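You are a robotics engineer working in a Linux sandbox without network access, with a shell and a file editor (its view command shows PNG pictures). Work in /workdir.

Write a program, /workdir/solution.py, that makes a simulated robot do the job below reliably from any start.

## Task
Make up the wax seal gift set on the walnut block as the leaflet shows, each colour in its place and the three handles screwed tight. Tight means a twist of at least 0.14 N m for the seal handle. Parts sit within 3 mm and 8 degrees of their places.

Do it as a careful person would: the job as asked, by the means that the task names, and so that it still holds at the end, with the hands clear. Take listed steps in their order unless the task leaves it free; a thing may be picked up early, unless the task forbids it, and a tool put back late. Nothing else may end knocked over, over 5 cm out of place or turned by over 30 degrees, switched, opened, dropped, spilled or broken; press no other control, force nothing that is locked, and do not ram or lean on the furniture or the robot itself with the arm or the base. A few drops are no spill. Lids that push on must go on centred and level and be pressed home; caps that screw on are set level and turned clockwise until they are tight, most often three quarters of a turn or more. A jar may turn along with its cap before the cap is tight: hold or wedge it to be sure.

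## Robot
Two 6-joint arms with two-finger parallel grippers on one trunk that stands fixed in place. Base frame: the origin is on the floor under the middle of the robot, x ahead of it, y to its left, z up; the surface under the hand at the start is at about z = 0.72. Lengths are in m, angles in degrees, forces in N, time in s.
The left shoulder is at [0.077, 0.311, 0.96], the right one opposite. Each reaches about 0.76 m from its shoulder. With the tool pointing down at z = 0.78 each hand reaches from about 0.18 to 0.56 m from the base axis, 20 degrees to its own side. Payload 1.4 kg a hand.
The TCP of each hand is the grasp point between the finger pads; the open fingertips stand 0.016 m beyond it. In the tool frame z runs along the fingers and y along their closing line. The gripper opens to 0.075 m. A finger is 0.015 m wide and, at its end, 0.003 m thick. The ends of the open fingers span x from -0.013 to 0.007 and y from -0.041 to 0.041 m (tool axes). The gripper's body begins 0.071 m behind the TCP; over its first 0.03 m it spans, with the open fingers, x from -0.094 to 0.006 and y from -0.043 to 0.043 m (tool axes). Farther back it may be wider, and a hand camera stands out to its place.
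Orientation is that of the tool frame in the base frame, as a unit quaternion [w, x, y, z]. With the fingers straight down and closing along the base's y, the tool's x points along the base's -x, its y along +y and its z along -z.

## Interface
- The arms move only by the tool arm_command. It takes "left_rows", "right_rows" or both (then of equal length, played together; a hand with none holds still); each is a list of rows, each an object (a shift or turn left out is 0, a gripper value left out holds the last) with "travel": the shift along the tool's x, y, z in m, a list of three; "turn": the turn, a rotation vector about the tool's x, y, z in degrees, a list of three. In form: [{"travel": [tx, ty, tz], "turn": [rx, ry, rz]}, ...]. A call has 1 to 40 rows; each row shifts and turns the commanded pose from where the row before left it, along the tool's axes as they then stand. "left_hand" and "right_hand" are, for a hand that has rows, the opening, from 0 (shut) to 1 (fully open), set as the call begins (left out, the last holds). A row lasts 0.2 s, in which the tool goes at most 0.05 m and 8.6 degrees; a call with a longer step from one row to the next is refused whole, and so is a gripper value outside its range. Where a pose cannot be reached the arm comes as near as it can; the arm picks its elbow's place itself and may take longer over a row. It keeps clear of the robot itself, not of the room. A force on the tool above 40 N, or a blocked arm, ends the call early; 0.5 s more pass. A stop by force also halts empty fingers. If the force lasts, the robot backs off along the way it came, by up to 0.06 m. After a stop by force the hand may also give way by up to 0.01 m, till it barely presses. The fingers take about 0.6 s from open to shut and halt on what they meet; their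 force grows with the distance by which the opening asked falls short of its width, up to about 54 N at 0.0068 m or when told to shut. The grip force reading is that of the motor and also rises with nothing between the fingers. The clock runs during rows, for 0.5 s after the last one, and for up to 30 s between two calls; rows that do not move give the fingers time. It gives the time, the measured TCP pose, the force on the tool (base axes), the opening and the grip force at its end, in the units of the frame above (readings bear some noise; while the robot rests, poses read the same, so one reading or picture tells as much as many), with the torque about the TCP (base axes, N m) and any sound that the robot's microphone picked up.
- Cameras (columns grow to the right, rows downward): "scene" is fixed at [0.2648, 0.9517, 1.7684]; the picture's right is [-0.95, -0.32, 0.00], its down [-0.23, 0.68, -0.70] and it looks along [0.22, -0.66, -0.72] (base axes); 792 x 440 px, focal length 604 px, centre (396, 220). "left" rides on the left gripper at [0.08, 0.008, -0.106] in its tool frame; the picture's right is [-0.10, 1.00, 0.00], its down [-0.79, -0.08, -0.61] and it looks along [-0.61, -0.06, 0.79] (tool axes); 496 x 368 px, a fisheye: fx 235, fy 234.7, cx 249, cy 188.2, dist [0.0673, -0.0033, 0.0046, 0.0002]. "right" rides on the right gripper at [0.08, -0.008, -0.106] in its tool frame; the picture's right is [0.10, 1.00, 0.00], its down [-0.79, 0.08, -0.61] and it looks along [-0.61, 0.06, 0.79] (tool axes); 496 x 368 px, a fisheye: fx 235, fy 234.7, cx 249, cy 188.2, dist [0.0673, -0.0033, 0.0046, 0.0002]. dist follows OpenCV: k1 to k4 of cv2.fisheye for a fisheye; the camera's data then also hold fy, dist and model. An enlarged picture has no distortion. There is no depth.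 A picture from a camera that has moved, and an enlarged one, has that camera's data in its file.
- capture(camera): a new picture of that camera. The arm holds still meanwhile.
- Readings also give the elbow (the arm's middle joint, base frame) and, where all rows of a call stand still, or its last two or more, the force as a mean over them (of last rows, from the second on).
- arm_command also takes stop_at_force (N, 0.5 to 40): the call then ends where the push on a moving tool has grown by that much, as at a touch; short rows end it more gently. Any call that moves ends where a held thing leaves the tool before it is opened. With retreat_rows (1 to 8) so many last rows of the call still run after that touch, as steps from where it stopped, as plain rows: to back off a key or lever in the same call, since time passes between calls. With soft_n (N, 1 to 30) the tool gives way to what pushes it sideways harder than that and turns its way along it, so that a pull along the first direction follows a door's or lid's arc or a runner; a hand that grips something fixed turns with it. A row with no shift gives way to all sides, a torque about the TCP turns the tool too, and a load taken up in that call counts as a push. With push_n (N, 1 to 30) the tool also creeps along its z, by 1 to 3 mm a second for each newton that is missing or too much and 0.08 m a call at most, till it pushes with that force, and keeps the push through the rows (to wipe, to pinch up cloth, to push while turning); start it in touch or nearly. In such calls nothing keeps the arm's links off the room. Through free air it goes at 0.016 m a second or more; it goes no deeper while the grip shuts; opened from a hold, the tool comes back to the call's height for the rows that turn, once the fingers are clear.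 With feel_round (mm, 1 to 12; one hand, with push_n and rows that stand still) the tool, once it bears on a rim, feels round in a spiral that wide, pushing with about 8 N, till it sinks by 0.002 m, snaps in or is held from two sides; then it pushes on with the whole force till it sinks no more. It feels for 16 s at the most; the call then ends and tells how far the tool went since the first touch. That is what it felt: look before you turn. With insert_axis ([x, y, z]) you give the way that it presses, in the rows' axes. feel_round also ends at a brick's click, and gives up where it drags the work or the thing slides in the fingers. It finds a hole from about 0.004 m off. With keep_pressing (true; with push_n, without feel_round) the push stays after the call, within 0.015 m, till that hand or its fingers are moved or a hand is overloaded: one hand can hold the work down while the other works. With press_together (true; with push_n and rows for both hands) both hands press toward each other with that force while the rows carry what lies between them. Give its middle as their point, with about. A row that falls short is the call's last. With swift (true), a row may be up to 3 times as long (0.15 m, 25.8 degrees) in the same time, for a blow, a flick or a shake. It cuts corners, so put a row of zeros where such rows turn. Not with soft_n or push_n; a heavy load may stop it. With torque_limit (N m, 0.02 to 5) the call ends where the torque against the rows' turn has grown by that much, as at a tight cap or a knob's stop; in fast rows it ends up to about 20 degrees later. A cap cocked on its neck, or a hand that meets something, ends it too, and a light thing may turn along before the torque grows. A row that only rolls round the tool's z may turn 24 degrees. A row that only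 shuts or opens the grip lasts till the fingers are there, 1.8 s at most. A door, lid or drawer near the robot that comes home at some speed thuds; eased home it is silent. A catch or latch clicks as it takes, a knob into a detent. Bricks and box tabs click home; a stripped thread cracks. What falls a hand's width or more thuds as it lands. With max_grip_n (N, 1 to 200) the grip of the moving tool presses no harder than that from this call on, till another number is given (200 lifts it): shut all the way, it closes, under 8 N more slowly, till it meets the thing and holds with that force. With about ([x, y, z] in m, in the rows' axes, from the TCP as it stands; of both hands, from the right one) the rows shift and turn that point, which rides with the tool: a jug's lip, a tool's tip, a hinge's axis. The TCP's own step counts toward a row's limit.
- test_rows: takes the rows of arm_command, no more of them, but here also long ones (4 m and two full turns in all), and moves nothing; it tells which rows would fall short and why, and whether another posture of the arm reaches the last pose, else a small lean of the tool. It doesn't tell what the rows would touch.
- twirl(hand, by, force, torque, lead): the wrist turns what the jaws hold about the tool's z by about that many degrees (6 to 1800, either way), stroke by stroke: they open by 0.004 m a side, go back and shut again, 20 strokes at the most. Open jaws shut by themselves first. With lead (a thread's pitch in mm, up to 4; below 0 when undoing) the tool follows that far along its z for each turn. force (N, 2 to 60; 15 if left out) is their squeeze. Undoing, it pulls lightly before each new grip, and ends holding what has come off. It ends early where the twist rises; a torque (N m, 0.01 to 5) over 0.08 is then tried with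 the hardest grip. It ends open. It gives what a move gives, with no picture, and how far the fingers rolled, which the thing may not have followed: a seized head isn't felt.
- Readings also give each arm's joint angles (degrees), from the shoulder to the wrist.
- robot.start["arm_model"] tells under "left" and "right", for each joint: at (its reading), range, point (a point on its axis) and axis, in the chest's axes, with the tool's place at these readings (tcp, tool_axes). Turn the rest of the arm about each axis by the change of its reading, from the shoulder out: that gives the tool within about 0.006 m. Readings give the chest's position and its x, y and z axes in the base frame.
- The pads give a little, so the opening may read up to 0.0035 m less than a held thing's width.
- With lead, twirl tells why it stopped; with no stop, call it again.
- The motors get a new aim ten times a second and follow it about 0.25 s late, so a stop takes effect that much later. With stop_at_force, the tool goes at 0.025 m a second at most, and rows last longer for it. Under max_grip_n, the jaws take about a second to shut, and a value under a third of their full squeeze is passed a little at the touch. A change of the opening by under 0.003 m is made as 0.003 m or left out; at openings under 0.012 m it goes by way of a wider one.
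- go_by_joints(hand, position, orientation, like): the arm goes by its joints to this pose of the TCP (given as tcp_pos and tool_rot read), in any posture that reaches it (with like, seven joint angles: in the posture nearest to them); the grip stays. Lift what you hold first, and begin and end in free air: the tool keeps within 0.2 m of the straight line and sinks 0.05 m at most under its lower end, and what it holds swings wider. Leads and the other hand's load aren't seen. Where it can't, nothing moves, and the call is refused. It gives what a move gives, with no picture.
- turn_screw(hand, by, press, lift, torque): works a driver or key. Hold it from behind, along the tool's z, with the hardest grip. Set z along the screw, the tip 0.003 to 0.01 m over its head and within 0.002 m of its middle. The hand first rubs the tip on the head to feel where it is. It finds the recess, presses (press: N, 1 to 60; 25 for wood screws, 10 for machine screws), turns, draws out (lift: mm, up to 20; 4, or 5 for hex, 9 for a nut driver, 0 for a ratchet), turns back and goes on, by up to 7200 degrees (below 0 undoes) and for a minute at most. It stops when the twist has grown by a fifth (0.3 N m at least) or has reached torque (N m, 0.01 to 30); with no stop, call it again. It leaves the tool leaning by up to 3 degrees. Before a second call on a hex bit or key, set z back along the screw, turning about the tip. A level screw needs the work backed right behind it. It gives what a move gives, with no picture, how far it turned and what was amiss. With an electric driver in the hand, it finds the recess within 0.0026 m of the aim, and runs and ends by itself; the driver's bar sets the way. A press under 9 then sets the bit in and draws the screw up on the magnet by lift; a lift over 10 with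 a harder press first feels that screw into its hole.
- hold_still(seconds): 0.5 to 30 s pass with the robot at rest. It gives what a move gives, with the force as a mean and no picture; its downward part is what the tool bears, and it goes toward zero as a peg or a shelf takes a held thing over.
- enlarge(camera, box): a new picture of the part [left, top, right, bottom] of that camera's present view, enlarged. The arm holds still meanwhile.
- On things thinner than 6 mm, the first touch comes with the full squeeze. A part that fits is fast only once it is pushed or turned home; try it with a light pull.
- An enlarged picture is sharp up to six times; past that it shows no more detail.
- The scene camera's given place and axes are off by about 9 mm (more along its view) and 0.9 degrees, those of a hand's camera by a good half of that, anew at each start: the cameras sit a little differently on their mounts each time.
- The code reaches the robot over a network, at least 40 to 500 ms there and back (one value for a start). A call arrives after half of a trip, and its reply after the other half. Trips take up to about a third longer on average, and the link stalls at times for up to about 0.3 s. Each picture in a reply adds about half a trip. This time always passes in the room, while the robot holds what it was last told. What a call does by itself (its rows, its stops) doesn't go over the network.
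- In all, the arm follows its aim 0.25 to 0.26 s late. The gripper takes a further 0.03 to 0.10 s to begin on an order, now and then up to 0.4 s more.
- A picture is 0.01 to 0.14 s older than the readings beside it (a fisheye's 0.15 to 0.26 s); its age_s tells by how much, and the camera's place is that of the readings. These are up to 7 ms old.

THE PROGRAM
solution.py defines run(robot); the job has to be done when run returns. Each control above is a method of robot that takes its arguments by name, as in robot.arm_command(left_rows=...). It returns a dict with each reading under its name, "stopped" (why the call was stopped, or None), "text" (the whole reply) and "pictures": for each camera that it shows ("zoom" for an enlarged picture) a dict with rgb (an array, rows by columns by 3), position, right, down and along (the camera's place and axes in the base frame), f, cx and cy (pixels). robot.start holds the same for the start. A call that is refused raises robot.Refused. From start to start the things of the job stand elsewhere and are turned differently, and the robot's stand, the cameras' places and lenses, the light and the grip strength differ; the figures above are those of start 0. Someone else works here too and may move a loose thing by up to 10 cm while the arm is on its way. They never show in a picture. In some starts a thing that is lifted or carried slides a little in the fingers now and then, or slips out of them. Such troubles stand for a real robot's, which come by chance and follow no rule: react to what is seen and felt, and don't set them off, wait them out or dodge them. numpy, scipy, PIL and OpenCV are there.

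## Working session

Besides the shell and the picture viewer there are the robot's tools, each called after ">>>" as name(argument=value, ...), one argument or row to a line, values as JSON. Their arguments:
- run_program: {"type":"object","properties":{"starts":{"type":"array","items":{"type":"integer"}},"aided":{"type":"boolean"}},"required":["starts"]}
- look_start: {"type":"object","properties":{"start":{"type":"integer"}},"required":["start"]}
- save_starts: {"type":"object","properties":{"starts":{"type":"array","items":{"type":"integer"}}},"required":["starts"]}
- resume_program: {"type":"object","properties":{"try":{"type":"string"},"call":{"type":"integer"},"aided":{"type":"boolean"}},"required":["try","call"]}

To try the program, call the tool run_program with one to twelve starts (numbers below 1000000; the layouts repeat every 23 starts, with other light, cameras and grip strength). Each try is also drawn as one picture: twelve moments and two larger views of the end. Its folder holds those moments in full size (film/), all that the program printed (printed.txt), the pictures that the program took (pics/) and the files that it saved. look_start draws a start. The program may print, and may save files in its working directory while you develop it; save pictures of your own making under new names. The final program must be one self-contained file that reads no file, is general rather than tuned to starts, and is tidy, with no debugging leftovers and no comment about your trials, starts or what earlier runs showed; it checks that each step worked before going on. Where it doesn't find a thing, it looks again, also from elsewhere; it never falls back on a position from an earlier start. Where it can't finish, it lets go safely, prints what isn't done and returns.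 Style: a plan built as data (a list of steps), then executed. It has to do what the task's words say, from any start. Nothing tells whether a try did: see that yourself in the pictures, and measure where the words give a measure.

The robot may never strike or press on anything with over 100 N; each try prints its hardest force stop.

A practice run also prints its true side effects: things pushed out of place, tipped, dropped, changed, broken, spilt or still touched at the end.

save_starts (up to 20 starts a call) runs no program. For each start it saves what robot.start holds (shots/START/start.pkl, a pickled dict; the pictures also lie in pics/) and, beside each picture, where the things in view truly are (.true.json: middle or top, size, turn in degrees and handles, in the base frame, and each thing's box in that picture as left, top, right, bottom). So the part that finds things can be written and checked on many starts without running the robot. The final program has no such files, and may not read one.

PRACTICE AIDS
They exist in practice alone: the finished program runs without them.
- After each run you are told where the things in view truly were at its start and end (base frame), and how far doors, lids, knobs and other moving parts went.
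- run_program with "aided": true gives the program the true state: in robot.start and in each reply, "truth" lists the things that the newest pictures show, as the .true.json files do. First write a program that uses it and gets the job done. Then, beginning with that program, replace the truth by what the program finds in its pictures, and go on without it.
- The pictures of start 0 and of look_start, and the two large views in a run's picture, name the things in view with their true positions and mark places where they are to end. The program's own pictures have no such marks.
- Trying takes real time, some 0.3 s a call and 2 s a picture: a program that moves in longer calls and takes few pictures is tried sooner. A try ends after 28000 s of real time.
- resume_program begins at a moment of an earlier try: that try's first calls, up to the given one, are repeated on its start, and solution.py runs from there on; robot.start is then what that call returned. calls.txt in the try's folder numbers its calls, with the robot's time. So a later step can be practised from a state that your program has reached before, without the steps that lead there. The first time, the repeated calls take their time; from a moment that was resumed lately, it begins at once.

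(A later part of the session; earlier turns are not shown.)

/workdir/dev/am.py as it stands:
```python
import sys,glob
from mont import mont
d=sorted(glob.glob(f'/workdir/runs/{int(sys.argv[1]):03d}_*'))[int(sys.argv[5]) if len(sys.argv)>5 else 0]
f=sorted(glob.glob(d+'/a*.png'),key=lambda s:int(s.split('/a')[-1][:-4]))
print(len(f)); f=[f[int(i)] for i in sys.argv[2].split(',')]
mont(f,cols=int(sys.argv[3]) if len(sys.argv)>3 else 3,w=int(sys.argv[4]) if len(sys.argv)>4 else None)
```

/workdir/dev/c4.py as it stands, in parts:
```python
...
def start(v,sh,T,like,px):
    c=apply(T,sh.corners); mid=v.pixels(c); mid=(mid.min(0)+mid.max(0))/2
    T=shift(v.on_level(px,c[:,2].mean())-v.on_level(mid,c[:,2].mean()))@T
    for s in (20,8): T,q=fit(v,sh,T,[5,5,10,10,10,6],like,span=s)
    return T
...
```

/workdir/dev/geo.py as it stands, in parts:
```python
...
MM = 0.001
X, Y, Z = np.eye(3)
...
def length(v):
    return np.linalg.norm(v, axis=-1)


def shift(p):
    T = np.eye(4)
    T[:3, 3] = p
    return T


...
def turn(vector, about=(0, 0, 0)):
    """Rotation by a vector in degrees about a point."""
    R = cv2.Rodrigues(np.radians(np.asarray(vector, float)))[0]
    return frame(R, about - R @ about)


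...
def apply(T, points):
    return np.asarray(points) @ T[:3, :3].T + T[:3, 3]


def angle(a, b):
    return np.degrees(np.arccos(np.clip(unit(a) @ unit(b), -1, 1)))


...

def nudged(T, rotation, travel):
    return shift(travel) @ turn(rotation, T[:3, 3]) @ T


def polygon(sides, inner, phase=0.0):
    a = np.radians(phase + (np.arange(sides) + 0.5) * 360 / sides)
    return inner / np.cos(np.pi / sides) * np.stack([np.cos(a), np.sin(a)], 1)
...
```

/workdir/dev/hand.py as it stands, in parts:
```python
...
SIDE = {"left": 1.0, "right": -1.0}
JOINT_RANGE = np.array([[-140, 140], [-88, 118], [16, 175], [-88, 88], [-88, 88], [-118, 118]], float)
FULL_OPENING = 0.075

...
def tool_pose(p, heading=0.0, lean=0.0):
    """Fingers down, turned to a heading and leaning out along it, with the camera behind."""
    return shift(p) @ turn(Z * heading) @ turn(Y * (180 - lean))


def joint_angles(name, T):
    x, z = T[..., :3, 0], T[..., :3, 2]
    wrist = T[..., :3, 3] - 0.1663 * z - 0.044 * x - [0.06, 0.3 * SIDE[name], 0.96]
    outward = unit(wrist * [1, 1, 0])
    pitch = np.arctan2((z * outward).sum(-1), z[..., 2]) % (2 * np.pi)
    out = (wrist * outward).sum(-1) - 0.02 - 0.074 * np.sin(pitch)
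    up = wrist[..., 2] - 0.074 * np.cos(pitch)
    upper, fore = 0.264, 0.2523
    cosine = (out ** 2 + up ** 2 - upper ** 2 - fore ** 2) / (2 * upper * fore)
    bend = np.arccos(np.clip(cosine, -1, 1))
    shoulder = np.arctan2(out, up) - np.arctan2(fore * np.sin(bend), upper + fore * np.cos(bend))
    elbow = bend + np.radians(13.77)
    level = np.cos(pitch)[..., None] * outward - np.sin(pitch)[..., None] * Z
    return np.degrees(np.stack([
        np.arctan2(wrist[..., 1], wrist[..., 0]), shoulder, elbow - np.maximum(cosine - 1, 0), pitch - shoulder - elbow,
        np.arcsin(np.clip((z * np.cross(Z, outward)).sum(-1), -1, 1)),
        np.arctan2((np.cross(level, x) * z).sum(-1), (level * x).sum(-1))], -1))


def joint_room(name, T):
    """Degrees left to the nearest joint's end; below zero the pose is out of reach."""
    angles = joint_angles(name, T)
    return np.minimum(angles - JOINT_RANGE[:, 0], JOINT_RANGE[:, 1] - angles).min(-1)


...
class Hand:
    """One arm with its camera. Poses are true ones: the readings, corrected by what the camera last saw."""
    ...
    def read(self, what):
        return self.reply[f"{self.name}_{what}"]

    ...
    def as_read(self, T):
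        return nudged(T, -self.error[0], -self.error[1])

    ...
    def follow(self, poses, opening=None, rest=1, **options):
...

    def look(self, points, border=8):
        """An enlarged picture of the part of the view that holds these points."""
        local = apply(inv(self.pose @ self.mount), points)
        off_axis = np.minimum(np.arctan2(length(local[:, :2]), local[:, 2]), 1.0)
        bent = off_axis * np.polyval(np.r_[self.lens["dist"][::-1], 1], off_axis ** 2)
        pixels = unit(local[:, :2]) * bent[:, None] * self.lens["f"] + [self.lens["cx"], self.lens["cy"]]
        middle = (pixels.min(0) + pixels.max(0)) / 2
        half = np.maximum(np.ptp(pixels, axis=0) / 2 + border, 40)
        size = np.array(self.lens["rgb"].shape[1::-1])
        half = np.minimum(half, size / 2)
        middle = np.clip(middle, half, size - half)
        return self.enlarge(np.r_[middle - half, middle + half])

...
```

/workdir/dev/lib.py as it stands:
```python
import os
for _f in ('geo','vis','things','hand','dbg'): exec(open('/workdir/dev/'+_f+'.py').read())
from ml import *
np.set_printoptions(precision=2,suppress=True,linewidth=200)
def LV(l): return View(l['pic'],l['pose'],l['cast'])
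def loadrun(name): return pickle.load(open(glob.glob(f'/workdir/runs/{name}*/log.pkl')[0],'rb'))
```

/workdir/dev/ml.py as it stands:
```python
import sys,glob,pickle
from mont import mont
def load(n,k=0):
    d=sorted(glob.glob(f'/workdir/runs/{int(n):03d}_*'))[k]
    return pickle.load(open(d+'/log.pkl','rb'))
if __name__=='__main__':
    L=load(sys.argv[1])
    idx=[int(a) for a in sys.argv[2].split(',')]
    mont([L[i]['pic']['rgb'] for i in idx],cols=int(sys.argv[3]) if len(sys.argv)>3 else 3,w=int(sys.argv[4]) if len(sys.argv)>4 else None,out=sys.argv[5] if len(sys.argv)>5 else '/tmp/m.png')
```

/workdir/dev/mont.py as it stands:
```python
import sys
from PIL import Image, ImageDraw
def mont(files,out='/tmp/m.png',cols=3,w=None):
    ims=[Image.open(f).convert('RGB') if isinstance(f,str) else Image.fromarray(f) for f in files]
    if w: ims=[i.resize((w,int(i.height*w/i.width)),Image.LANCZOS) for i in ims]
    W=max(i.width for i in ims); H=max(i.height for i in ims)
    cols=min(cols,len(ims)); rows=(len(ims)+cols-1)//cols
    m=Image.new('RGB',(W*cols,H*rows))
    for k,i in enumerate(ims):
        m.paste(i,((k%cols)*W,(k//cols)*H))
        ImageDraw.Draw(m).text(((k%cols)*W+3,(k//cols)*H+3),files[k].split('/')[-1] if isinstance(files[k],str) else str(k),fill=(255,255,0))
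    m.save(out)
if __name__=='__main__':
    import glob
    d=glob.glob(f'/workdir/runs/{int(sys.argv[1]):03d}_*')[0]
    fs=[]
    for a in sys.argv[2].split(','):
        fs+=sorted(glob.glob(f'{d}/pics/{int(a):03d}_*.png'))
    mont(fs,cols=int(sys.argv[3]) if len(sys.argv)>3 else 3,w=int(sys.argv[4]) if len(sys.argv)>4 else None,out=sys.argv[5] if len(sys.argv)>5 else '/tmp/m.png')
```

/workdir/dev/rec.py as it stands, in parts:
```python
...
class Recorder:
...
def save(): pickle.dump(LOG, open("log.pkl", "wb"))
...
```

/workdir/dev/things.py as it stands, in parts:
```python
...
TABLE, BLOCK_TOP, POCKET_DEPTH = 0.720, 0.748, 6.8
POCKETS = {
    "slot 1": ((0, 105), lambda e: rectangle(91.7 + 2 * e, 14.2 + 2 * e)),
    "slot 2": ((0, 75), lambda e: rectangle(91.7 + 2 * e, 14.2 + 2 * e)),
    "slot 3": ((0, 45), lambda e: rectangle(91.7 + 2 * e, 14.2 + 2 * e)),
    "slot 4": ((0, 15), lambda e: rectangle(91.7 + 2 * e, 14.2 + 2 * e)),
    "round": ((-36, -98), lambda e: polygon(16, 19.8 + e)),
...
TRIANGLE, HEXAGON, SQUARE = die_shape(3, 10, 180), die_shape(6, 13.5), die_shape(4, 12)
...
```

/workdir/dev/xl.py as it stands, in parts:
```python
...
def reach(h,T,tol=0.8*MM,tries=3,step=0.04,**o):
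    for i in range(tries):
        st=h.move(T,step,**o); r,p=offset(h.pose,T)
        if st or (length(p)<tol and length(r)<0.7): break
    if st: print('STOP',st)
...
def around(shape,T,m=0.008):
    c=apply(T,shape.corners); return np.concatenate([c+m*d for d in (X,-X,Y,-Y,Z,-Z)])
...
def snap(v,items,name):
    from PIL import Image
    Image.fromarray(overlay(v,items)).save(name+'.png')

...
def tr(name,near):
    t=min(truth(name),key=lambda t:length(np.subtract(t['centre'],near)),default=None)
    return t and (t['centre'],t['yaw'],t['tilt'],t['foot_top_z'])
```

>>> resume_program(
  try="014_start0",
  call=85,
  aided=true,
)

```text
start 0: the program ran to its end; ended at 181 s after 61 calls; force stops 0; side effects: ss teal is still touched; picture: runs/015_start0/film.png
truly, at the start (base frame, m): square seal die middle [0.613, -0.254, 0.741], turned 72.0 degrees; hexagonal seal die middle [0.413, -0.155, 0.741], turned 159.0 degrees; triangular seal die middle [0.627, -0.07, 0.741], turned -99.0 degrees; sealing wax stick middle [0.577, 0.241, 0.736], turned 92.0 degrees; sealing wax stick middle [0.608, 0.33, 0.736], turned 32.0 degrees; sealing wax stick middle [0.516, 0.423, 0.726], turned -143.0 degrees; sealing wax stick middle [0.456, 0.225, 0.736], turned -112.0 degrees; tea light middle [0.399, 0.154, 0.737], turned -70.0 degrees; seal handle middle [0.459, -0.295, 0.741], turned -10.0 degrees; seal handle middle [0.646, -0.311, 0.736], turned 4.0 degrees; seal handle middle [0.503, -0.213, 0.743], turned -177.0 degrees; walnut gift block middle [0.515, 0.025, 0.738], turned -90.0 degrees; seal set kit board middle [0.515, 0.025, 0.732], turned -90.0 degrees
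truly, at the end (base frame, m): square seal die middle [0.538, -0.017, 0.761], turned -24.0 degrees; hexagonal seal die middle [0.413, -0.155, 0.741], turned 159.0 degrees; triangular seal die middle [0.627, -0.07, 0.741], turned -99.0 degrees; sealing wax stick middle [0.577, 0.241, 0.736], turned 92.0 degrees; sealing wax stick middle [0.608, 0.33, 0.736], turned 32.0 degrees; sealing wax stick middle [0.516, 0.423, 0.726], turned -143.0 degrees; sealing wax stick middle [0.456, 0.225, 0.736], turned -112.0 degrees; tea light middle [0.399, 0.154, 0.737], turned -70.0 degrees; seal handle middle [0.543, -0.014, 0.806], turned 80.0 degrees; seal handle middle [0.646, -0.31, 0.736], turned 59.0 degrees; seal handle middle [0.497, -0.2, 0.741], turned 104.0 degrees; walnut gift block middle [0.514, 0.025, 0.738], turned -90.0 degrees; seal set kit board middle [0.515, 0.025, 0.732], turned -90.0 degrees; seal set leaflet middle [0.858, 0.26, 0.853], turned -92.0 degrees; forme leaflet middle [0.921, -0.235, 0.853], turned 90.0 degrees
6, 0.799], 108.0, 0) ([0.55, -0.016, 0.753], 90.0, 0)
back t 113 w 41.7 F [-2.6, -1.5, 0.2] M [-0.02, 0.02, -0.05]  ([0.55, -0.016, 0.799], 108.0, 0) ([0.55, -0.016, 0.753], 90.0, 0)
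shut t 115 w 26.0 F [0.2, 0.8, 0.6] M [0.01, -0.01, 0.02]  ([0.55, -0.016, 0.799], 108.0, 0) ([0.55, -0.016, 0.753], 90.0, 0)
turned t 120 w 26.0 F [0.8, -1.7, -0.2] M [-0.03, -0.15, 0.07]  ([0.55, -0.015, 0.803], 28.0, 1) ([0.55, -0.015, 0.757], 90.0, 1)
open t 122 w 42.0 F [-1.1, -0.6, 1.1] M [0.0, -0.05, -0.01]  ([0.55, -0.015, 0.799], 28.0, 0) ([0.55, -0.015, 0.753], 90.0, 0)
back t 127 w 42.0 F [-1.5, 0.4, 0.2] M [-0.03, -0.03, -0.07]  ([0.55, -0.015, 0.799], 28.0, 0) ([0.55, -0.015, 0.753], 90.0, 0)
shut t 129 w 25.5 F [0.4, -0.4, 1.1] M [-0.05, 0.04, 0.03]  ([0.549, -0.015, 0.799], 28.0, 1) ([0.55, -0.015, 0.754], 90.0, 1)
turned t 134 w 25.5 F [-1.7, -2.6, 1.2] M [-0.02, -0.01, 0.07]  ([0.549, -0.013, 0.805], -52.0, 3) ([0.55, -0.016, 0.76], 79.0, 3)
open t 136 w 41.7 F [-1.5, -2.1, 1.0] M [0.05, -0.05, 0.0]  ([0.55, -0.015, 0.799], -41.0, 0) ([0.55, -0.015, 0.753], 90.0, 0)
back t 141 w 41.7 F [-2.7, -1.0, 0.1] M [0.0, -0.01, -0.03]  ([0.55, -0.015, 0.799], -41.0, 0) ([0.55, -0.015, 0.753], 90.0, 0)
shut t 144 w 25.8 F [2.0, 1.5, 0.5] M [-0.06, 0.06, -0.03]  ([0.55, -0.015, 0.799], -41.0, 0) ([0.55, -0.015, 0.754], 90.0, 0)
turned t 148 w 25.8 F [0.0, -2.9, -0.6] M [0.01, -0.14, 0.03]  ([0.551, -0.015, 0.802], -121.0, 1) ([0.55, -0.016, 0.757], 90.0, 1)
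open t 150 w 42.0 F [0.1, -0.7, 1.2] M [-0.02, -0.07, -0.03]  ([0.55, -0.016, 0.799], -121.0, 0) ([0.55, -0.016, 0.753], 90.0, 0)
back t 158 w 42.0 F [1.0, 0.6, -0.1] M [-0.02, 0.0, -0.01]  ([0.55, -0.016, 0.799], -121.0, 0) ([0.55, -0.016, 0.753], 90.0, 0)
shut t 160 w 25.8 F [0.4, 0.3, -0.5] M [0.01, -0.03, 0.06]  ([0.549, -0.016, 0.799], -121.0, 1) ([0.55, -0.016, 0.754], 90.0, 1)
turned t 165 w 25.8 F [-1.2, -2.2, 3.3] M [-0.01, 0.03, 0.02]  ([0.549, -0.016, 0.806], 159.0, 2) ([0.55, -0.017, 0.761], 55.0, 2)
open t 167 w 41.7 F [-2.4, -2.4, 0.8] M [-0.03, -0.05, -0.03]  ([0.55, -0.018, 0.805], 159.0, 0) ([0.55, -0.018, 0.76], 55.0, 0)
back t 173 w 41.7 F [-3.6, -0.4, 1.6] M [0.04, 0.02, -0.03]  ([0.55, -0.018, 0.805], 159.0, 0) ([0.55, -0.018, 0.76], 55.0, 0)
shut t 176 w 25.8 F [-0.3, 0.5, 2.0] M [-0.04, 0.04, 0.02]  ([0.549, -0.017, 0.806], 160.0, 2) ([0.55, -0.018, 0.761], 56.0, 2)
turned t 180 w 25.8 F [-2.1, -2.6, 0.3] M [0.01, 0.01, -0.01]  ([0.543, -0.014, 0.806], 80.0, 6) ([0.538, -0.017, 0.761], -24.0, 6)
```

```bash
cd /workdir; head -8 runs/015_start0/printed.txt; cd dev; python3 am.py 15 0,3,4,7,8,11 6 250
```

```text
turn t 97 w 25.8 F [2.5, -0.2, 1.0] M [0.03, 0.01, 0.05]  ([0.552, -0.014, 0.8], 169.0, 1) ([0.551, -0.014, 0.754], 89.0, 1)
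turn t 99 w 25.8 F [2.6, 1.2, -2.9] M [0.06, -0.14, 0.07]  ([0.551, -0.014, 0.8], 147.0, 1) ([0.55, -0.015, 0.754], 88.0, 1)
turn t 102 w 25.8 F [0.1, -0.4, -0.4] M [0.08, -0.16, 0.05]  ([0.55, -0.015, 0.802], 128.0, 0) ([0.55, -0.016, 0.756], 90.0, 0)
turn t 104 w 25.8 F [-0.5, -2.1, -0.3] M [0.08, -0.15, 0.09]  ([0.55, -0.015, 0.8], 108.0, 1) ([0.55, -0.016, 0.754], 90.0, 1)
open t 106 w 41.7 F [-0.6, -1.0, 1.0] M [0.06, -0.02, 0.05]  ([0.55, -0.016, 0.799], 108.0, 0) ([0.55, -0.016, 0.753], 90.0, 0)
back t 113 w 41.7 F [-2.6, -1.5, 0.2] M [-0.02, 0.02, -0.05]  ([0.55, -0.016, 0.799], 108.0, 0) ([0.55, -0.016, 0.753], 90.0, 0)
shut t 115 w 26.0 F [0.2, 0.8, 0.6] M [0.01, -0.01, 0.02]  ([0.55, -0.016, 0.799], 108.0, 0) ([0.55, -0.016, 0.753], 90.0, 0)
turned t 120 w 26.0 F [0.8, -1.7, -0.2] M [-0.03, -0.15, 0.07]  ([0.55, -0.015, 0.803], 28.0, 1) ([0.55, -0.015, 0.757], 90.0, 1)
24
```

View /tmp/m.png

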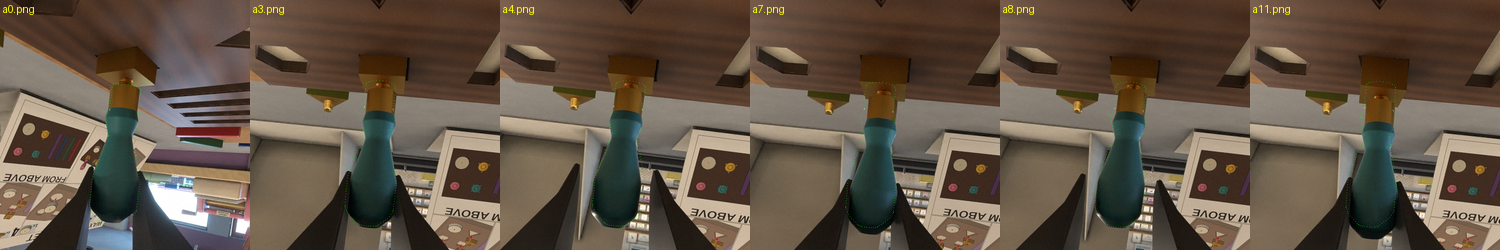

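```bash
cd /workdir/dev; cat > c12.py <<'E'
from lib import *
L=loadrun('015'); c=np.array([.551,-.015,.741])
for l in L:
    T=l['tool']; a=np.degrees(np.arctan2(T[1,2],T[0,2])); g=apply(T,[-.003,0,.005])
    hd=[t for t in l['truth'] if 'handle' in t['name'] and abs(t['centre'][1])<.05][0]
    print('%.0f'%a,'lean %.1f'%angle(T[:3,2],-Z),(g-c)*1000,'roll %.1f'%np.degrees(T[2,1]),np.round(l['joints']),hd['centre'],hd['tilt'])
E
python3 c12.py
```

```text
51 lean 57.8 [ 3.04  4.12 77.44] roll -1.8 [ 25.  46.   0.  96. -13.  68. -13.] [0.552, -0.014, 0.8] 1
29 lean 58.0 [ 4.87  2.09 77.97] roll -1.7 [ 30.  44.   0.  99. -16.  91.   2.] [0.551, -0.014, 0.8] 1
11 lean 57.5 [ 3.47  0.95 80.71] roll -0.8 [ 35.  45.   0.  94.  -8. 110.  17.] [0.55, -0.015, 0.802] 0
-10 lean 57.7 [ 4.8   0.99 80.23] roll -0.8 [ 38.  51.   0.  80.  10. 128.  36.] [0.55, -0.015, 0.8] 1
-11 lean 57.0 [ 0.7  -1.22 77.26] roll -1.9 [ 39.  52.   0.  80.  11. 128.  36.] [0.55, -0.016, 0.799] 0
70 lean 57.7 [ 1.53  2.55 78.93] roll -1.4 [ 20.  50.   0.  85.   1.  50. -30.] [0.55, -0.016, 0.799] 0
70 lean 57.5 [ 1.32  3.05 79.12] roll -1.4 [ 21.  50.   0.  85.   1.  50. -30.] [0.55, -0.016, 0.799] 0
-9 lean 59.0 [ 7.61  0.82 83.76] roll -0.5 [ 38.  51.   0.  81.   8. 128.  35.] [0.55, -0.015, 0.803] 1
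-10 lean 58.4 [ 4.41  0.21 81.7 ] roll -1.1 [ 39.  51.   0.  81.   9. 128.  35.] [0.55, -0.015, 0.799] 0
70 lean 57.2 [ 1.15  2.44 77.78] roll -1.3 [ 21.  51.   0.  85.   2.  50. -30.] [0.55, -0.015, 0.799] 0
70 lean 56.9 [-0.47  2.74 76.15] roll -1.1 [ 21.  51.   0.  85.   2.  50. -30.] [0.549, -0.015, 0.799] 1
-9 lean 58.0 [ 5.02  1.67 83.07] roll -0.6 [ 38.  51.   0.  81.   9. 128.  35.] [0.549, -0.013, 0.805] 3
-9 lean 57.7 [ 4.01  1.16 81.23] roll -0.9 [ 38.  51.   0.  81.   9. 128.  35.] [0.55, -0.015, 0.799] 0
70 lean 57.2 [ 1.07  2.23 77.78] roll -1.4 [ 21.  50.   0.  85.   1.  50. -29.] [0.55, -0.015, 0.799] 0
70 lean 57.1 [ 0.55  2.74 77.97] roll -1.5 [ 21.  50.   0.  85.   2.  50. -30.] [0.55, -0.015, 0.799] 0
-9 lean 58.7 [ 7.01  0.22 82.93] roll -0.4 [ 38.  51.   0.  81.   8. 128.  35.] [0.551, -0.015, 0.802] 1
-9 lean 58.1 [ 4.61 -0.57 81.27] roll -0.8 [ 38.  51.   0.  81.   8. 128.  35.] [0.55, -0.016, 0.799] 0
70 lean 57.2 [ 0.72  2.45 77.38] roll -1.2 [ 21.  51.   0.  85.   2.  50. -30.] [0.55, -0.016, 0.799] 0
71 lean 57.2 [ 0.22  2.65 77.39] roll -1.2 [ 21.  51.   0.  85.   2.  50. -30.] [0.549, -0.016, 0.799] 1
-10 lean 58.8 [ 5.61 -0.38 84.54] roll -1.1 [ 39.  51.   0.  81.   8. 128.  34.] [0.549, -0.016, 0.806] 2
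-10 lean 58.2 [ 4.21 -0.58 82.58] roll -1.4 [ 39.  51.   0.  81.   9. 128.  35.] [0.55, -0.018, 0.805] 0
70 lean 57.5 [ 1.06  2.44 77.62] roll -1.5 [ 21.  50.   0.  85.   1.  50. -29.] [0.55, -0.018, 0.805] 0
70 lean 57.3 [ 0.53  2.15 76.99] roll -1.3 [ 20.  51.   0.  85.   1.  50. -30.] [0.549, -0.017, 0.806] 2
-10 lean 57.0 [ 2.01  0.57 78.56] roll -1.7 [ 38.  51.   0.  80.  10. 127.  35.] [0.543, -0.014, 0.806] 6
```

```bash
cd /workdir/dev; cat > e8.py <<'E'

def run(robot):
    try: trial(Recorder(robot))
    finally: save()
def trial(robot):
    h=Hand(robot,"right"); h.mount=shift(-np.array([-5.91,-.45,1.38])*MM)@h.mount
    h.error=np.array([-0.52,-5.47,2.46]),np.array([-0.45,1.43,7.17])*MM
    B=shift([.515,.025,BLOCK_TOP]); die=B@shift(np.r_[POCKETS['square'][0],-POCKET_DEPTH]*MM); c=die[:3,3]
    P=shift([.551,-.0145,.7614])
    def see(tag):
        v=h.look(np.r_[around(SQUARE,die,.003),around(SQUARE,shift(Z*.015)@die,0)]); snap(v,[],'a%d'%v.index)
        print(tag,'t %.0f'%h.reply['time_s'],(apply(h.pose,[-.003,0,.005])-c)*1000,'F',h.read('contact_force'),'M',h.read('wrist_torque'),h.reply['stopped'] or '',tr('handle',c)[:3],tr('square seal',c)[:3])
    G=h.pose; down=(-Z@G[:3,:3]).tolist()
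    for s in range(18):
        A=h.pose
        st=h.follow([turn(-Z*a,c)@A for a in np.arange(5,86,5)],torque_limit=.25,push_n=4,insert_axis=down); see('turned')
        if s==0 or st: print(h.reply['text'][:300] if s else '')
        if st: break
        h.follow([],opening=.04,rest=1)
        h.follow([turn(-Z*a,c)@G for a in np.arange(77,-1,-7.7)]); reach(h,G,tries=1)
        h.follow([],opening=0,rest=2,max_grip_n=30)
E
./mk.sh geo.py vis.py things.py hand.py rec.py dbg.py xl.py e8.py
```

```text
(no output)
```

>>> resume_program(
  try="014_start0",
  call=85,
  aided=true,
)

```text
start 0: the program ran to its end; ended at 297 s after 101 calls; force stops 0; side effects: ss teal is still touched; picture: runs/016_start0/film.png
truly, at the start (base frame, m): square seal die middle [0.613, -0.254, 0.741], turned 72.0 degrees; hexagonal seal die middle [0.413, -0.155, 0.741], turned 159.0 degrees; triangular seal die middle [0.627, -0.07, 0.741], turned -99.0 degrees; sealing wax stick middle [0.577, 0.241, 0.736], turned 92.0 degrees; sealing wax stick middle [0.608, 0.33, 0.736], turned 32.0 degrees; sealing wax stick middle [0.516, 0.423, 0.726], turned -143.0 degrees; sealing wax stick middle [0.456, 0.225, 0.736], turned -112.0 degrees; tea light middle [0.399, 0.154, 0.737], turned -70.0 degrees; seal handle middle [0.459, -0.295, 0.741], turned -10.0 degrees; seal handle middle [0.646, -0.311, 0.736], turned 4.0 degrees; seal handle middle [0.503, -0.213, 0.743], turned -177.0 degrees; walnut gift block middle [0.515, 0.025, 0.738], turned -90.0 degrees; seal set kit board middle [0.515, 0.025, 0.732], turned -90.0 degrees
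truly, at the end (base frame, m): square seal die middle [0.553, -0.014, 0.754], turned 89.0 degrees; hexagonal seal die middle [0.413, -0.155, 0.741], turned 159.0 degrees; triangular seal die middle [0.627, -0.069, 0.741], turned -99.0 degrees; sealing wax stick middle [0.577, 0.241, 0.736], turned 92.0 degrees; sealing wax stick middle [0.608, 0.33, 0.736], turned 32.0 degrees; sealing wax stick middle [0.516, 0.423, 0.726], turned -143.0 degrees; sealing wax stick middle [0.456, 0.225, 0.736], turned -112.0 degrees; tea light middle [0.399, 0.154, 0.737], turned -70.0 degrees; seal handle middle [0.555, -0.012, 0.796], turned -174.0 degrees; seal handle middle [0.646, -0.31, 0.736], turned 58.0 degrees; seal handle middle [0.498, -0.2, 0.741], turned 104.0 degrees; walnut gift block middle [0.516, 0.026, 0.738], turned -90.0 degrees; seal set kit board middle [0.515, 0.025, 0.732], turned -90.0 degrees; seal set leaflet middle [0.858, 0.26, 0.853], turned -92.0 degrees; forme leaflet middle [0.921, -0.235, 0.853], turned 90.0 degrees
02]  ([0.555, -0.013, 0.8], -68.0, 3) ([0.552, -0.014, 0.754], 90.0, 3)
turned t 137 [12.29  2.17 75.25] F [0.7, -2.2, 7.1] M [-0.07, -0.08, 0.08]  ([0.558, -0.014, 0.8], -153.0, 7) ([0.553, -0.014, 0.755], 88.0, 7)
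turned t 149 [11.2   1.9  77.46] F [-2.9, -3.0, 6.4] M [0.02, -0.06, 0.02]  ([0.555, -0.013, 0.799], 122.0, 4) ([0.552, -0.014, 0.754], 89.0, 4)
turned t 161 [12.1   1.39 76.41] F [0.6, 0.2, 6.8] M [-0.03, -0.07, 0.08]  ([0.556, -0.014, 0.799], 37.0, 5) ([0.552, -0.014, 0.755], 88.0, 5)
turned t 174 [11.31  1.43 78.  ] F [-0.3, -0.9, 6.2] M [0.04, -0.03, 0.04]  ([0.554, -0.013, 0.798], -48.0, 3) ([0.552, -0.014, 0.754], 88.0, 3)
turned t 186 [12.1   1.39 77.29] F [-2.7, -3.1, 4.7] M [0.03, -0.06, 0.02]  ([0.555, -0.013, 0.798], -133.0, 4) ([0.553, -0.014, 0.754], 90.0, 4)
turned t 198 [10.01  1.14 77.74] F [-0.6, 0.7, 7.6] M [0.03, -0.01, 0.02]  ([0.555, -0.014, 0.798], 142.0, 4) ([0.553, -0.014, 0.754], 89.0, 4)
turned t 210 [ 9.9  1.8 77.5] F [-0.2, -0.7, 6.5] M [0.0, -0.02, 0.07]  ([0.554, -0.013, 0.797], 56.0, 3) ([0.552, -0.014, 0.754], 88.0, 3)
turned t 222 [11.5   1.4  76.74] F [-2.2, -1.7, 6.1] M [0.04, -0.04, 0.05]  ([0.555, -0.013, 0.797], -29.0, 4) ([0.553, -0.014, 0.754], 88.0, 4)
turned t 235 [11.3   2.31 76.14] F [-1.1, -3.1, 5.5] M [0.08, -0.07, 0.03]  ([0.556, -0.012, 0.797], -113.0, 4) ([0.553, -0.013, 0.754], 89.0, 4)
turned t 247 [10.7   2.91 76.88] F [-0.3, -0.3, 6.7] M [0.05, 0.0, 0.06]  ([0.555, -0.012, 0.797], 161.0, 4) ([0.553, -0.013, 0.754], 90.0, 4)
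turned t 259 [ 9.91  3.71 75.27] F [-3.6, -3.5, 6.2] M [0.06, -0.02, 0.04]  ([0.556, -0.012, 0.796], 76.0, 4) ([0.553, -0.013, 0.754], 90.0, 4)
turned t 272 [10.11  1.85 77.37] F [-2.8, -2.7, 6.1] M [0.03, -0.07, 0.05]  ([0.555, -0.013, 0.796], -9.0, 3) ([0.553, -0.013, 0.754], 89.0, 3)
turned t 284 [11.6   1.11 77.79] F [-3.0, -2.7, 6.6] M [0.02, -0.04, 0.06]  ([0.556, -0.013, 0.796], -95.0, 4) ([0.553, -0.013, 0.754], 89.0, 4)
turned t 297 [11.41  1.93 78.99] F [1.5, 2.1, 3.2] M [0.01, 0.08, 0.0] stopped in row 17 (right hand): the torque grew by the amount asked; the commanded pose is now the measured one ([0.555, -0.012, 0.795], -174.0, 3) ([0.553, -0.014, 0.754], 89.0, 3)
time_s: 296.9
left_tcp_pos: [0.3423, 0.5071, 0.9524]
left_tool_rot: [0.001, -0.003, 1.0, 0.005]
left_contact_force: [0.2, 0.9, 0.2]
left_wrist_torque: [0.0, 0.04, -0.02]
left_width: 0.075
left_finger_force: 0.0
left_joint angles: [-32.2, 25.3, 0.0, 79.9, 74.5, 90.4, -32.0]
left_elbow: [0.1719, 0.370
```

```bash
cd /workdir/dev; cat > e9.py <<'E'

def run(robot):
    try: trial(Recorder(robot))
    finally: save()
def trial(robot):
    h=Hand(robot,"right"); h.mount=shift(-np.array([-5.91,-.45,1.38])*MM)@h.mount
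    h.error=np.array([-0.52,-5.47,2.46]),np.array([-0.45,1.43,7.17])*MM
    die=shift([.552,-.014,.7412]); c=die[:3,3]
    def see(tag):
        v=h.look(np.r_[around(SQUARE,die,.003),around(SQUARE,shift(Z*.015)@die,0)]); snap(v,[],'a%d'%v.index)
        T=h.pose; a,b=tr('handle',c),tr('square seal',c)
        print(tag,'hd %.1f'%np.degrees(np.arctan2(T[1,2],T[0,2])),'F',h.read('contact_force'),'Mz',h.read('wrist_torque')[2],h.reply['stopped'] or '',a[0][2],a[1],a[2],b[0][2],b[1],(a[1]-b[1])%360,[l for l in h.reply['text'].split('\n') if 'sound' in l or 'hear' in l])
    h.follow([],opening=.045,rest=2); see('open')
    G=tool_pose(c+[0,0,.073],55,57)@shift([.003,0,-.005])
    h.follow([turn(-Z*a,c)@G for a in np.arange(63,-1,-7)]); reach(h,G)
    h.follow([],opening=0,rest=4,max_grip_n=200); see('shut')
    h.follow([shift(-Z*.004)@h.pose]); see('pressed')
    for k in range(22):
        A=h.pose; st=h.follow([turn(-Z*a,c)@A for a in (1.5,3)],rest=2); see('cmd %d'%(3*k+3))
    h.follow([],opening=.045,rest=2); see('open')
E
./mk.sh geo.py vis.py things.py hand.py rec.py dbg.py xl.py e9.py; tail -1 ../runs/016_start0/calls.txt; python3 am.py 16 0,4,8,12,16,17 6 250
```

```text
186 297.2 s enlarge
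17
Traceback (most recent call last):
  File "/workdir/dev/am.py", line 5, in <module>
    print(len(f)); f=[f[int(i)] for i in sys.argv[2].split(',')]
                      ~^^^^^^^^
IndexError: list index out of range
```

View /tmp/m.png

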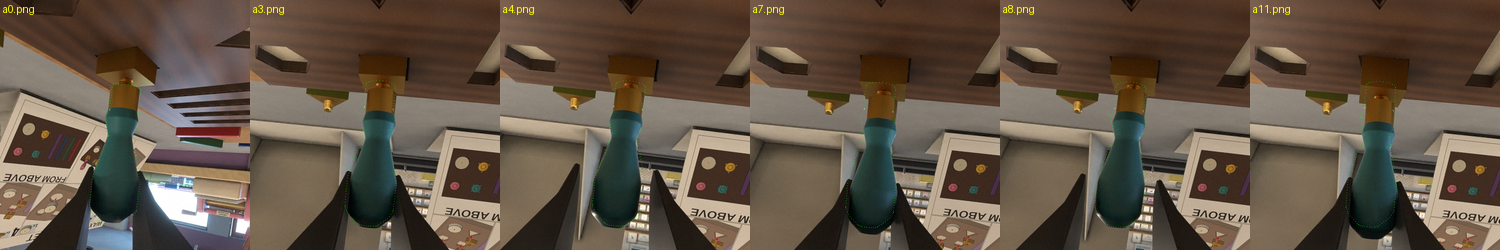

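```bash
cd /workdir/dev; python3 am.py 16 0,4,8,12,15,16 6 250
```

```text
17
```

View /tmp/m.png

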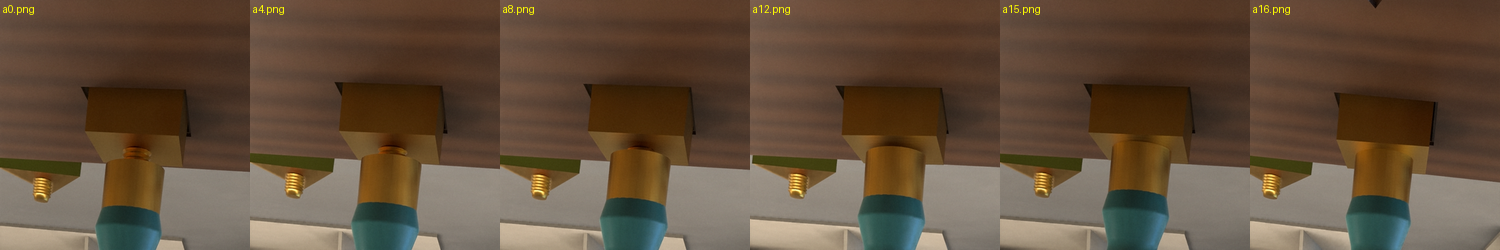

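>>> resume_program(
  try="016_start0",
  call=186,
  aided=true,
)

```text
start 0: the program ran to its end; ended at 359 s after 58 calls; force stops 0; side effects: none; picture: runs/017_start0/film.png
truly, at the start (base frame, m): square seal die middle [0.613, -0.254, 0.741], turned 72.0 degrees; hexagonal seal die middle [0.413, -0.155, 0.741], turned 159.0 degrees; triangular seal die middle [0.627, -0.07, 0.741], turned -99.0 degrees; sealing wax stick middle [0.577, 0.241, 0.736], turned 92.0 degrees; sealing wax stick middle [0.608, 0.33, 0.736], turned 32.0 degrees; sealing wax stick middle [0.516, 0.423, 0.726], turned -143.0 degrees; sealing wax stick middle [0.456, 0.225, 0.736], turned -112.0 degrees; tea light middle [0.399, 0.154, 0.737], turned -70.0 degrees; seal handle middle [0.459, -0.295, 0.741], turned -10.0 degrees; seal handle middle [0.646, -0.311, 0.736], turned 4.0 degrees; seal handle middle [0.503, -0.213, 0.743], turned -177.0 degrees; walnut gift block middle [0.515, 0.025, 0.738], turned -90.0 degrees; seal set kit board middle [0.515, 0.025, 0.732], turned -90.0 degrees
truly, at the end (base frame, m): square seal die middle [0.551, -0.015, 0.753], turned 87.0 degrees; hexagonal seal die middle [0.413, -0.155, 0.741], turned 159.0 degrees; triangular seal die middle [0.627, -0.069, 0.741], turned -99.0 degrees; sealing wax stick middle [0.577, 0.241, 0.736], turned 92.0 degrees; sealing wax stick middle [0.608, 0.33, 0.736], turned 32.0 degrees; sealing wax stick middle [0.516, 0.423, 0.726], turned -143.0 degrees; sealing wax stick middle [0.456, 0.225, 0.736], turned -112.0 degrees; tea light middle [0.399, 0.155, 0.737], turned -70.0 degrees; seal handle middle [0.551, -0.015, 0.795], turned -175.0 degrees; seal handle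 middle [0.646, -0.31, 0.736], turned 58.0 degrees; seal handle middle [0.498, -0.2, 0.741], turned 104.0 degrees; walnut gift block middle [0.515, 0.026, 0.738], turned -90.0 degrees; seal set kit board middle [0.515, 0.025, 0.732], turned -90.0 degrees; seal set leaflet middle [0.858, 0.26, 0.853], turned -92.0 degrees; forme leaflet middle [0.921, -0.235, 0.853], turned 90.0 degrees
open hd -9.9 F [1.7, 1.1, 0.2] Mz 0.0  0.795 -174.0 0 0.753 89.0 97.0 []
shut hd 54.8 F [0.3, -0.7, -0.7] Mz 0.01  0.795 -174.0 1 0.754 89.0 97.0 []
pressed hd 55.0 F [-3.3, -2.2, 4.2] Mz 0.01  0.795 -174.0 1 0.754 89.0 97.0 []
cmd 3 hd 52.9 F [-0.5, -1.7, 3.7] Mz 0.18  0.795 -176.0 0 0.753 87.0 97.0 []
cmd 6 hd 51.2 F [0.6, -3.0, 4.5] Mz 0.8  0.795 -176.0 1 0.754 86.0 98.0 []
cmd 9 hd 48.1 F [0.9, -2.0, 1.4] Mz 0.57  0.795 -176.0 2 0.754 87.0 97.0 []
cmd 12 hd 44.9 F [3.2, 0.7, 1.3] Mz 0.56  0.795 -176.0 2 0.754 87.0 97.0 []
cmd 15 hd 41.5 F [2.8, -0.7, 0.0] Mz 0.55  0.795 -176.0 2 0.754 87.0 97.0 []
cmd 18 hd 38.5 F [1.4, 0.0, 0.8] Mz 0.49  0.795 -176.0 2 0.754 87.0 97.0 []
cmd 21 hd 35.4 F [0.6, -1.1, 0.3] Mz 0.46  0.795 -176.0 2 0.754 87.0 97.0 []
cmd 24 hd 32.2 F [3.0, 0.3, -0.4] Mz 0.4  0.795 -176.0 2 0.754 87.0 97.0 []
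cmd 27 hd 29.5 F [-0.4, -2.0, 0.0] Mz 0.5  0.795 -176.0 1 0.754 87.0 97.0 []
cmd 30 hd 26.7 F [1.7, -0.2, 1.4] Mz 0.57  0.795 -176.0 1 0.754 86.0 98.0 []
cmd 33 hd 23.6 F [-2.2, -2.0, 0.9] Mz 0.54  0.795 -176.0 1 0.754 86.0 98.0 []
cmd 36 hd 20.4 F [0.9, 0.2, 1.9] Mz 0.45  0.795 -176.0 2 0.754 86.0 98.0 []
cmd 39 hd 17.2 F [-2.9, -2.1, 2.9] Mz 0.46  0.795 -176.0 2 0.754 86.0 98.0 []
cmd 42 hd 14.2 F [-2.3, -2.4, 2.8] Mz 0.35  0.795 -176.0 2 0.754 86.0 98.0 []
cmd 45 hd 11.2 F [-2.4, -2.8, 2.6] Mz 0.46  0.795 -176.0 2 0.754 86.0 98.0 []
cmd 48 hd 8.7 F [-1.8, -2.3, 1.5] Mz 0.52  0.795 -176.0 2 0.754 86.0 98.0 []
cmd 51 hd 5.3 F [-1.7, -3.9, 3.2] Mz 0.58  0.795 -176.0 2 0.754 86.0 98.0 []
cmd 54 hd 2.1 F [-1.8, -3.2, 3.9] Mz 0.52  0.795 -176.0 2 0.754 86.0 98.0 []
cmd 57 hd -0.9 F [-3.0, -1.7, 4.6] Mz 0.44  0.795 -176.0 2 0.754 86.0 98.0 []
cmd 60 hd -4.2 F [-3.2, -3.5, 4.2] Mz 0.42  0.795 -176.0 2 0.754 86.0 98.0 []
cmd 63 hd -7.0 F [-3.2, -3.1, 3.8] Mz 0.45  0.795 -176.0 2 0.754 86.0 98.0 []
cmd 66 hd -9.9 F [-2.7, -3.5, 5.2] Mz 0.5  0.795 -176.0 2 0.754 86.0 98.0 []
open hd -10.9 F [-2.6, -2.7, 0.4] Mz 0.07  0.795 -175.0 0 0.753 87.0 98.0 []
```

```bash
cd /workdir/dev
python3 - <<'E'
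s=open('geo.py').read()
s=s.replace('''def nudged(T, rotation, travel):
    return shift(travel) @ turn(rotation, T[:3, 3]) @ T
''','''def nudged(T, rotation, travel):
    """Poses turned about their own origins and shifted."""
    moved = turn(rotation) @ T
    moved[..., :3, 3] = T[..., :3, 3] + travel
    return moved
''')
open('geo.py','w').write(s)
s=open('hand.py').read()
s=s.replace('''def joint_room(name, T):''','''def pose_at(name, angles):
    base, shoulder, elbow, wrist, side, roll = angles
    arm = shift([0.06, 0.3 * SIDE[name], 0.96]) @ turn(Z * base) @ shift(0.02 * X) @ turn(Y * shoulder)
    arm = arm @ shift(UPPER_ARM * Z) @ turn(Y * (elbow - ELBOW_KINK)) @ shift(FOREARM * Z) @ turn(Y * (wrist + ELBOW_KINK))
    return arm @ shift(0.074 * Z) @ turn(-X * side) @ turn(Z * roll) @ shift([0.044, 0, 0.1663])


def joint_room(name, T):''')
s=s.replace('''    upper, fore = 0.264, 0.2523
''','''    upper, fore = UPPER_ARM, FOREARM
''').replace("np.radians(13.77)","np.radians(ELBOW_KINK)").replace("FULL_OPENING = 0.075","UPPER_ARM, FOREARM, ELBOW_KINK = 0.264, 0.2523, 13.77\nFULL_OPENING = 0.075")
s=s.replace('''    def look(self, points''','''    def arc(self, A, B):
        """Poses from A to B with the joints turning evenly."""
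        first, last = joint_angles(self.name, self.as_read(np.array([A, B])))
        count = 1
        while True:
            poses = [nudged(pose_at(self.name, q), *self.error) for q in np.linspace(first, last, count + 1)]
            excess = max(max(length(r) / 8, length(p) / 0.045) for r, p in map(offset, poses, poses[1:]))
            if excess <= 1:
                return poses[1:]
            count = int(np.ceil(count * excess))

    def bearing(self, point):
        return np.degrees(np.arctan2(point[1] - 0.3 * SIDE[self.name], point[0] - 0.06))

    def vantages(self, point, distance):
        """Poses that show a point above the fingertips, the steepest first."""
        sight = self.mount @ turn(X * 21) @ shift(Z * distance)
        poses = [tool_pose([0, 0, 0], self.bearing(point), lean) for lean in range(-15, 45, 5)]
        poses = [shift(point - (T @ sight)[:3, 3]) @ T for T in poses]
        return [T for T in poses if joint_room(self.name, self.as_read(T)) > 25]

    def look(self, points''')
open('hand.py','w').write(s)
E
cat > c13.py <<'E'
from lib import *
class R: start=pickle.load(open('/workdir/shots/0/start.pkl','rb'))
h=Hand(R,'right')
T=tool_pose([.5,-.1,.8],40,30)@turn(X*20); print(abs(pose_at('right',joint_angles('right',T))-T).max())
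for p in ([.38,-.4,.73],[.38,-.1,.73],[.65,-.4,.73],[.65,-.1,.73],[.73,-.05,.73],[.65,.05,.73]):
  for d in (.36,.22):
    V=h.vantages(np.array(p),d); T=V[0]; print(p,d,len(V),T[:3,3],angle(T[:3,2],-Z),(T@h.mount)[:3,3],joint_angles('right',T),len(h.arc(h.pose,T)))
import json
for n in range(12):
    s={}
    for c in ('scene','left','right'):
        for t in json.load(open(f'/workdir/shots/{n}/pics/000_{c}.true.json'))['things']:
            if 'centre' in t and any(k in t['name'] for k in ('die','stick','tea l','handle','walnut')): s[tuple(t['centre'])]=t
    print(n,' '.join('%s(%d,%d|%d|%d)'%(t['name'].split()[0][:3] if 'handle' not in t['name'] else 'H',t['centre'][0]*1000,t['centre'][1]*1000,t['tilt'],1000*min(np.hypot(t['centre'][0]-.06,t['centre'][1]-y) for y in (.3,-.3))) for t in s.values()))
E
python3 c13.py
```

```text
2.220446049250313e-16
[0.38, -0.4, 0.73] 0.36 5 [ 0.32 -0.38  0.96] 9.999999999999975 [ 0.22 -0.36  1.05] [-17.84   0.08 108.04  61.88   0.08  -0.48] 5
[0.38, -0.4, 0.73] 0.22 8 [ 0.4  -0.41  0.83] 4.999999999999992 [ 0.34 -0.39  0.95] [-17.14  40.34  85.11  59.55   0.02   0.21] 6
[0.38, -0.1, 0.73] 0.36 6 [ 0.33 -0.14  0.96] 9.999999999999975 [ 0.25 -0.19  1.05] [31.58  9.2  98.14 62.65  0.07 -0.42] 5
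[0.38, -0.1, 0.73] 0.22 9 [ 0.39 -0.09  0.83] 0.0 [ 0.33 -0.14  0.94] [32.21 42.5  79.76 57.74 -0.    0.2 ] 4
[0.65, -0.4, 0.73] 0.36 4 [ 0.53 -0.38  0.94] 25.000000000000004 [ 0.41 -0.37  1.  ] [-9.93 32.6  73.46 48.93  0.13 -0.28] 6
[0.65, -0.4, 0.73] 0.22 4 [ 0.62 -0.39  0.83] 25.000000000000004 [ 0.5  -0.38  0.89] [-9.45 63.08 43.36 48.56 -0.07  0.15] 8
[0.65, -0.1, 0.73] 0.36 4 [ 0.53 -0.14  0.94] 25.000000000000004 [ 0.43 -0.19  1.  ] [18.43 39.16 62.88 52.96  0.13 -0.27] 4
[0.65, -0.1, 0.73] 0.22 3 [ 0.61 -0.11  0.83] 29.999999999999993 [ 0.5  -0.16  0.88] [18.89 61.53 48.45 40.02 -0.08  0.14] 7
[0.73, -0.05, 0.73] 0.36 2 [ 0.58 -0.11  0.91] 34.99999999999998 [ 0.47 -0.16  0.95] [20.18 44.54 62.54 37.92  0.16 -0.23] 6Traceback (most recent call last):
  File "/workdir/dev/c13.py", line 7, in <module>
    V=h.vantages(np.array(p),d); T=V[0]; print(p,d,len(V),T[:3,3],angle(T[:3,2],-Z),(T@h.mount)[:3,3],joint_angles('right',T),len(h.arc(h.pose,T)))
                                   ~^^^
IndexError: list index out of range
```

```bash
cd /workdir/dev; python3 - <<'E'
s=open('hand.py').read()
a=s.index("    def vantages"); b=s.index("    def look(")
s=s[:a]+'''    def vantages(self, point, distance):
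        """Poses that show a point above the fingertips, the nearest and steepest first."""
        for factor in (1, 1.2, 1.45, 1.75):
            sight = self.mount @ turn(X * 21) @ shift(Z * distance * factor)
            for lean in range(-10, 45, 5):
                T = tool_pose([0, 0, 0], self.bearing(point), lean)
                T = shift(point - (T @ sight)[:3, 3]) @ T
                if joint_room(self.name, self.as_read(T)) > 20:
                    yield T

'''+s[b:]
open('hand.py','w').write(s)
E
sed -i 's/V=h.vantages(np.array(p),d)/V=list(h.vantages(np.array(p),d))/' c13.py; python3 c13.py | tail -15
```

```text
[0.73, -0.05, 0.73] 0.22 6 [ 0.64 -0.08  0.84] 40.000000000000014 [ 0.53 -0.13  0.87] [20.49 61.66 48.59 29.75 -0.02  0.02] 8
[0.65, 0.05, 0.73] 0.36 11 [ 0.53 -0.02  0.92] 29.999999999999993 [ 0.43 -0.09  0.98] [30.4  46.71 53.99 49.3   0.14 -0.24] 6
[0.65, 0.05, 0.73] 0.22 9 [0.6  0.02 0.82] 40.000000000000014 [ 0.5  -0.05  0.85] [30.84 65.84 45.99 28.18 -0.1   0.12] 9
0 squ(613,-254|0|554) hex(413,-155|0|381) tri(627,-70|0|611) sea(577,241|0|520) sea(608,330|0|548) sea(516,423|90|472) sea(456,225|0|403) tea(399,154|0|369) H(459,-295|83|399) H(646,-311|97|586) H(503,-213|81|451) wal(515,25|0|531)
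1 squ(631,-363|0|574) hex(610,-279|0|550) tri(489,-151|0|454) sea(498,310|0|438) sea(562,378|0|508) sea(442,223|0|389) sea(378,399|0|333) tea(546,237|0|490) H(389,-137|75|367) H(377,-281|94|317) H(499,-348|101|441) wal(515,25|0|531)
2 squ(562,-317|0|502) hex(378,39|0|411) tri(404,-108|0|393) sea(571,436|0|528) sea(522,311|0|462) sea(633,368|0|577) sea(595,267|0|536) tea(453,321|0|393) H(662,-190|94|611) H(648,-296|74|588) H(441,-217|83|389)
3 squ(618,-188|0|569) hex(601,-94|0|578) tri(368,-106|90|364) sea(469,367|0|414) sea(430,508|9|424) sea(384,171|90|348) sea(583,437|0|540) tea(561,337|0|502) H(394,-239|103|339) H(480,-110|83|460) H(660,41|94|653) wal(515,125|0|487)
4 squ(482,-426|0|440) hex(446,-282|0|386) tri(377,-157|0|347) sea(371,113|90|362) sea(490,132|0|461) sea(627,231|0|571) sea(427,310|0|367) tea(531,318|0|471) H(663,-263|83|604) H(289,-133|83|283) H(540,-317|84|480) wal(515,-75|0|507)
5 squ(628,-286|0|568) hex(614,-364|0|557) tri(509,-332|0|450) sea(460,315|0|400) sea(594,301|15|534) sea(426,79|0|427) sea(492,213|0|440) tea(376,186|0|335) H(602,-296|83|542) H(389,-306|75|329) H(464,-417|83|420)
6 squ(513,-353|32|456) hex(596,-356|41|538) tri(656,-207|90|603) sea(625,200|0|573) sea(506,247|0|449) sea(379,382|0|329) sea(563,359|0|506) tea(580,215|0|526) H(394,-238|103|339) H(507,-274|83|447) H(537,-174|78|493)
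7 squ(388,-412|0|346) hex(514,-410|20|467) tri(442,-383|0|390) sea(436,245|0|380) sea(378,114|90|368) sea(447,354|11|390) sea(396,-32|0|429) tea(603,331|0|543) H(638,-282|101|578) H(645,-118|96|612) H(561,-452|83|523)
8 squ(423,-366|0|368) hex(648,-39|23|643) tri(628,113|0|597) sea(418,303|0|358) sea(513,272|0|453) sea(500,367|0|445) sea(375,395|0|329) tea(604,264|0|545) H(419,-274|83|359) H(430,-220|84|378) H(529,-270|93|469) wal(515,25|0|531)
9 squ(613,-263|0|554) hex(428,-148|0|398) tri(371,122|0|358) sea(530,330|0|470) sea(382,199|13|337) sea(375,401|90|330) sea(467,392|0|417) tea(560,375|0|505) H(503,-245|91|446) H(488,-156|83|451) H(737,-53|84|720) wal(515,25|0|531)
10 squ(397,-39|0|426) hex(378,-215|0|329) tri(447,-245|0|390) sea(465,415|0|421) sea(494,328|0|434) sea(381,345|9|324) sea(375,219|8|325) tea(507,493|0|486) H(588,-309|83|528) H(714,-33|84|706) H(387,81|97|393) wal(515,125|0|487)
11 squ(459,29|0|482) hex(511,-40|0|520) tri(431,129|20|408) sea(426,361|90|371) sea(547,320|0|487) sea(559,513|8|542) sea(644,502|12|617) tea(504,504|22|488) H(562,-168|84|519) H(427,-268|83|368) H(730,-101|84|698) wal(565,125|0|534)
```

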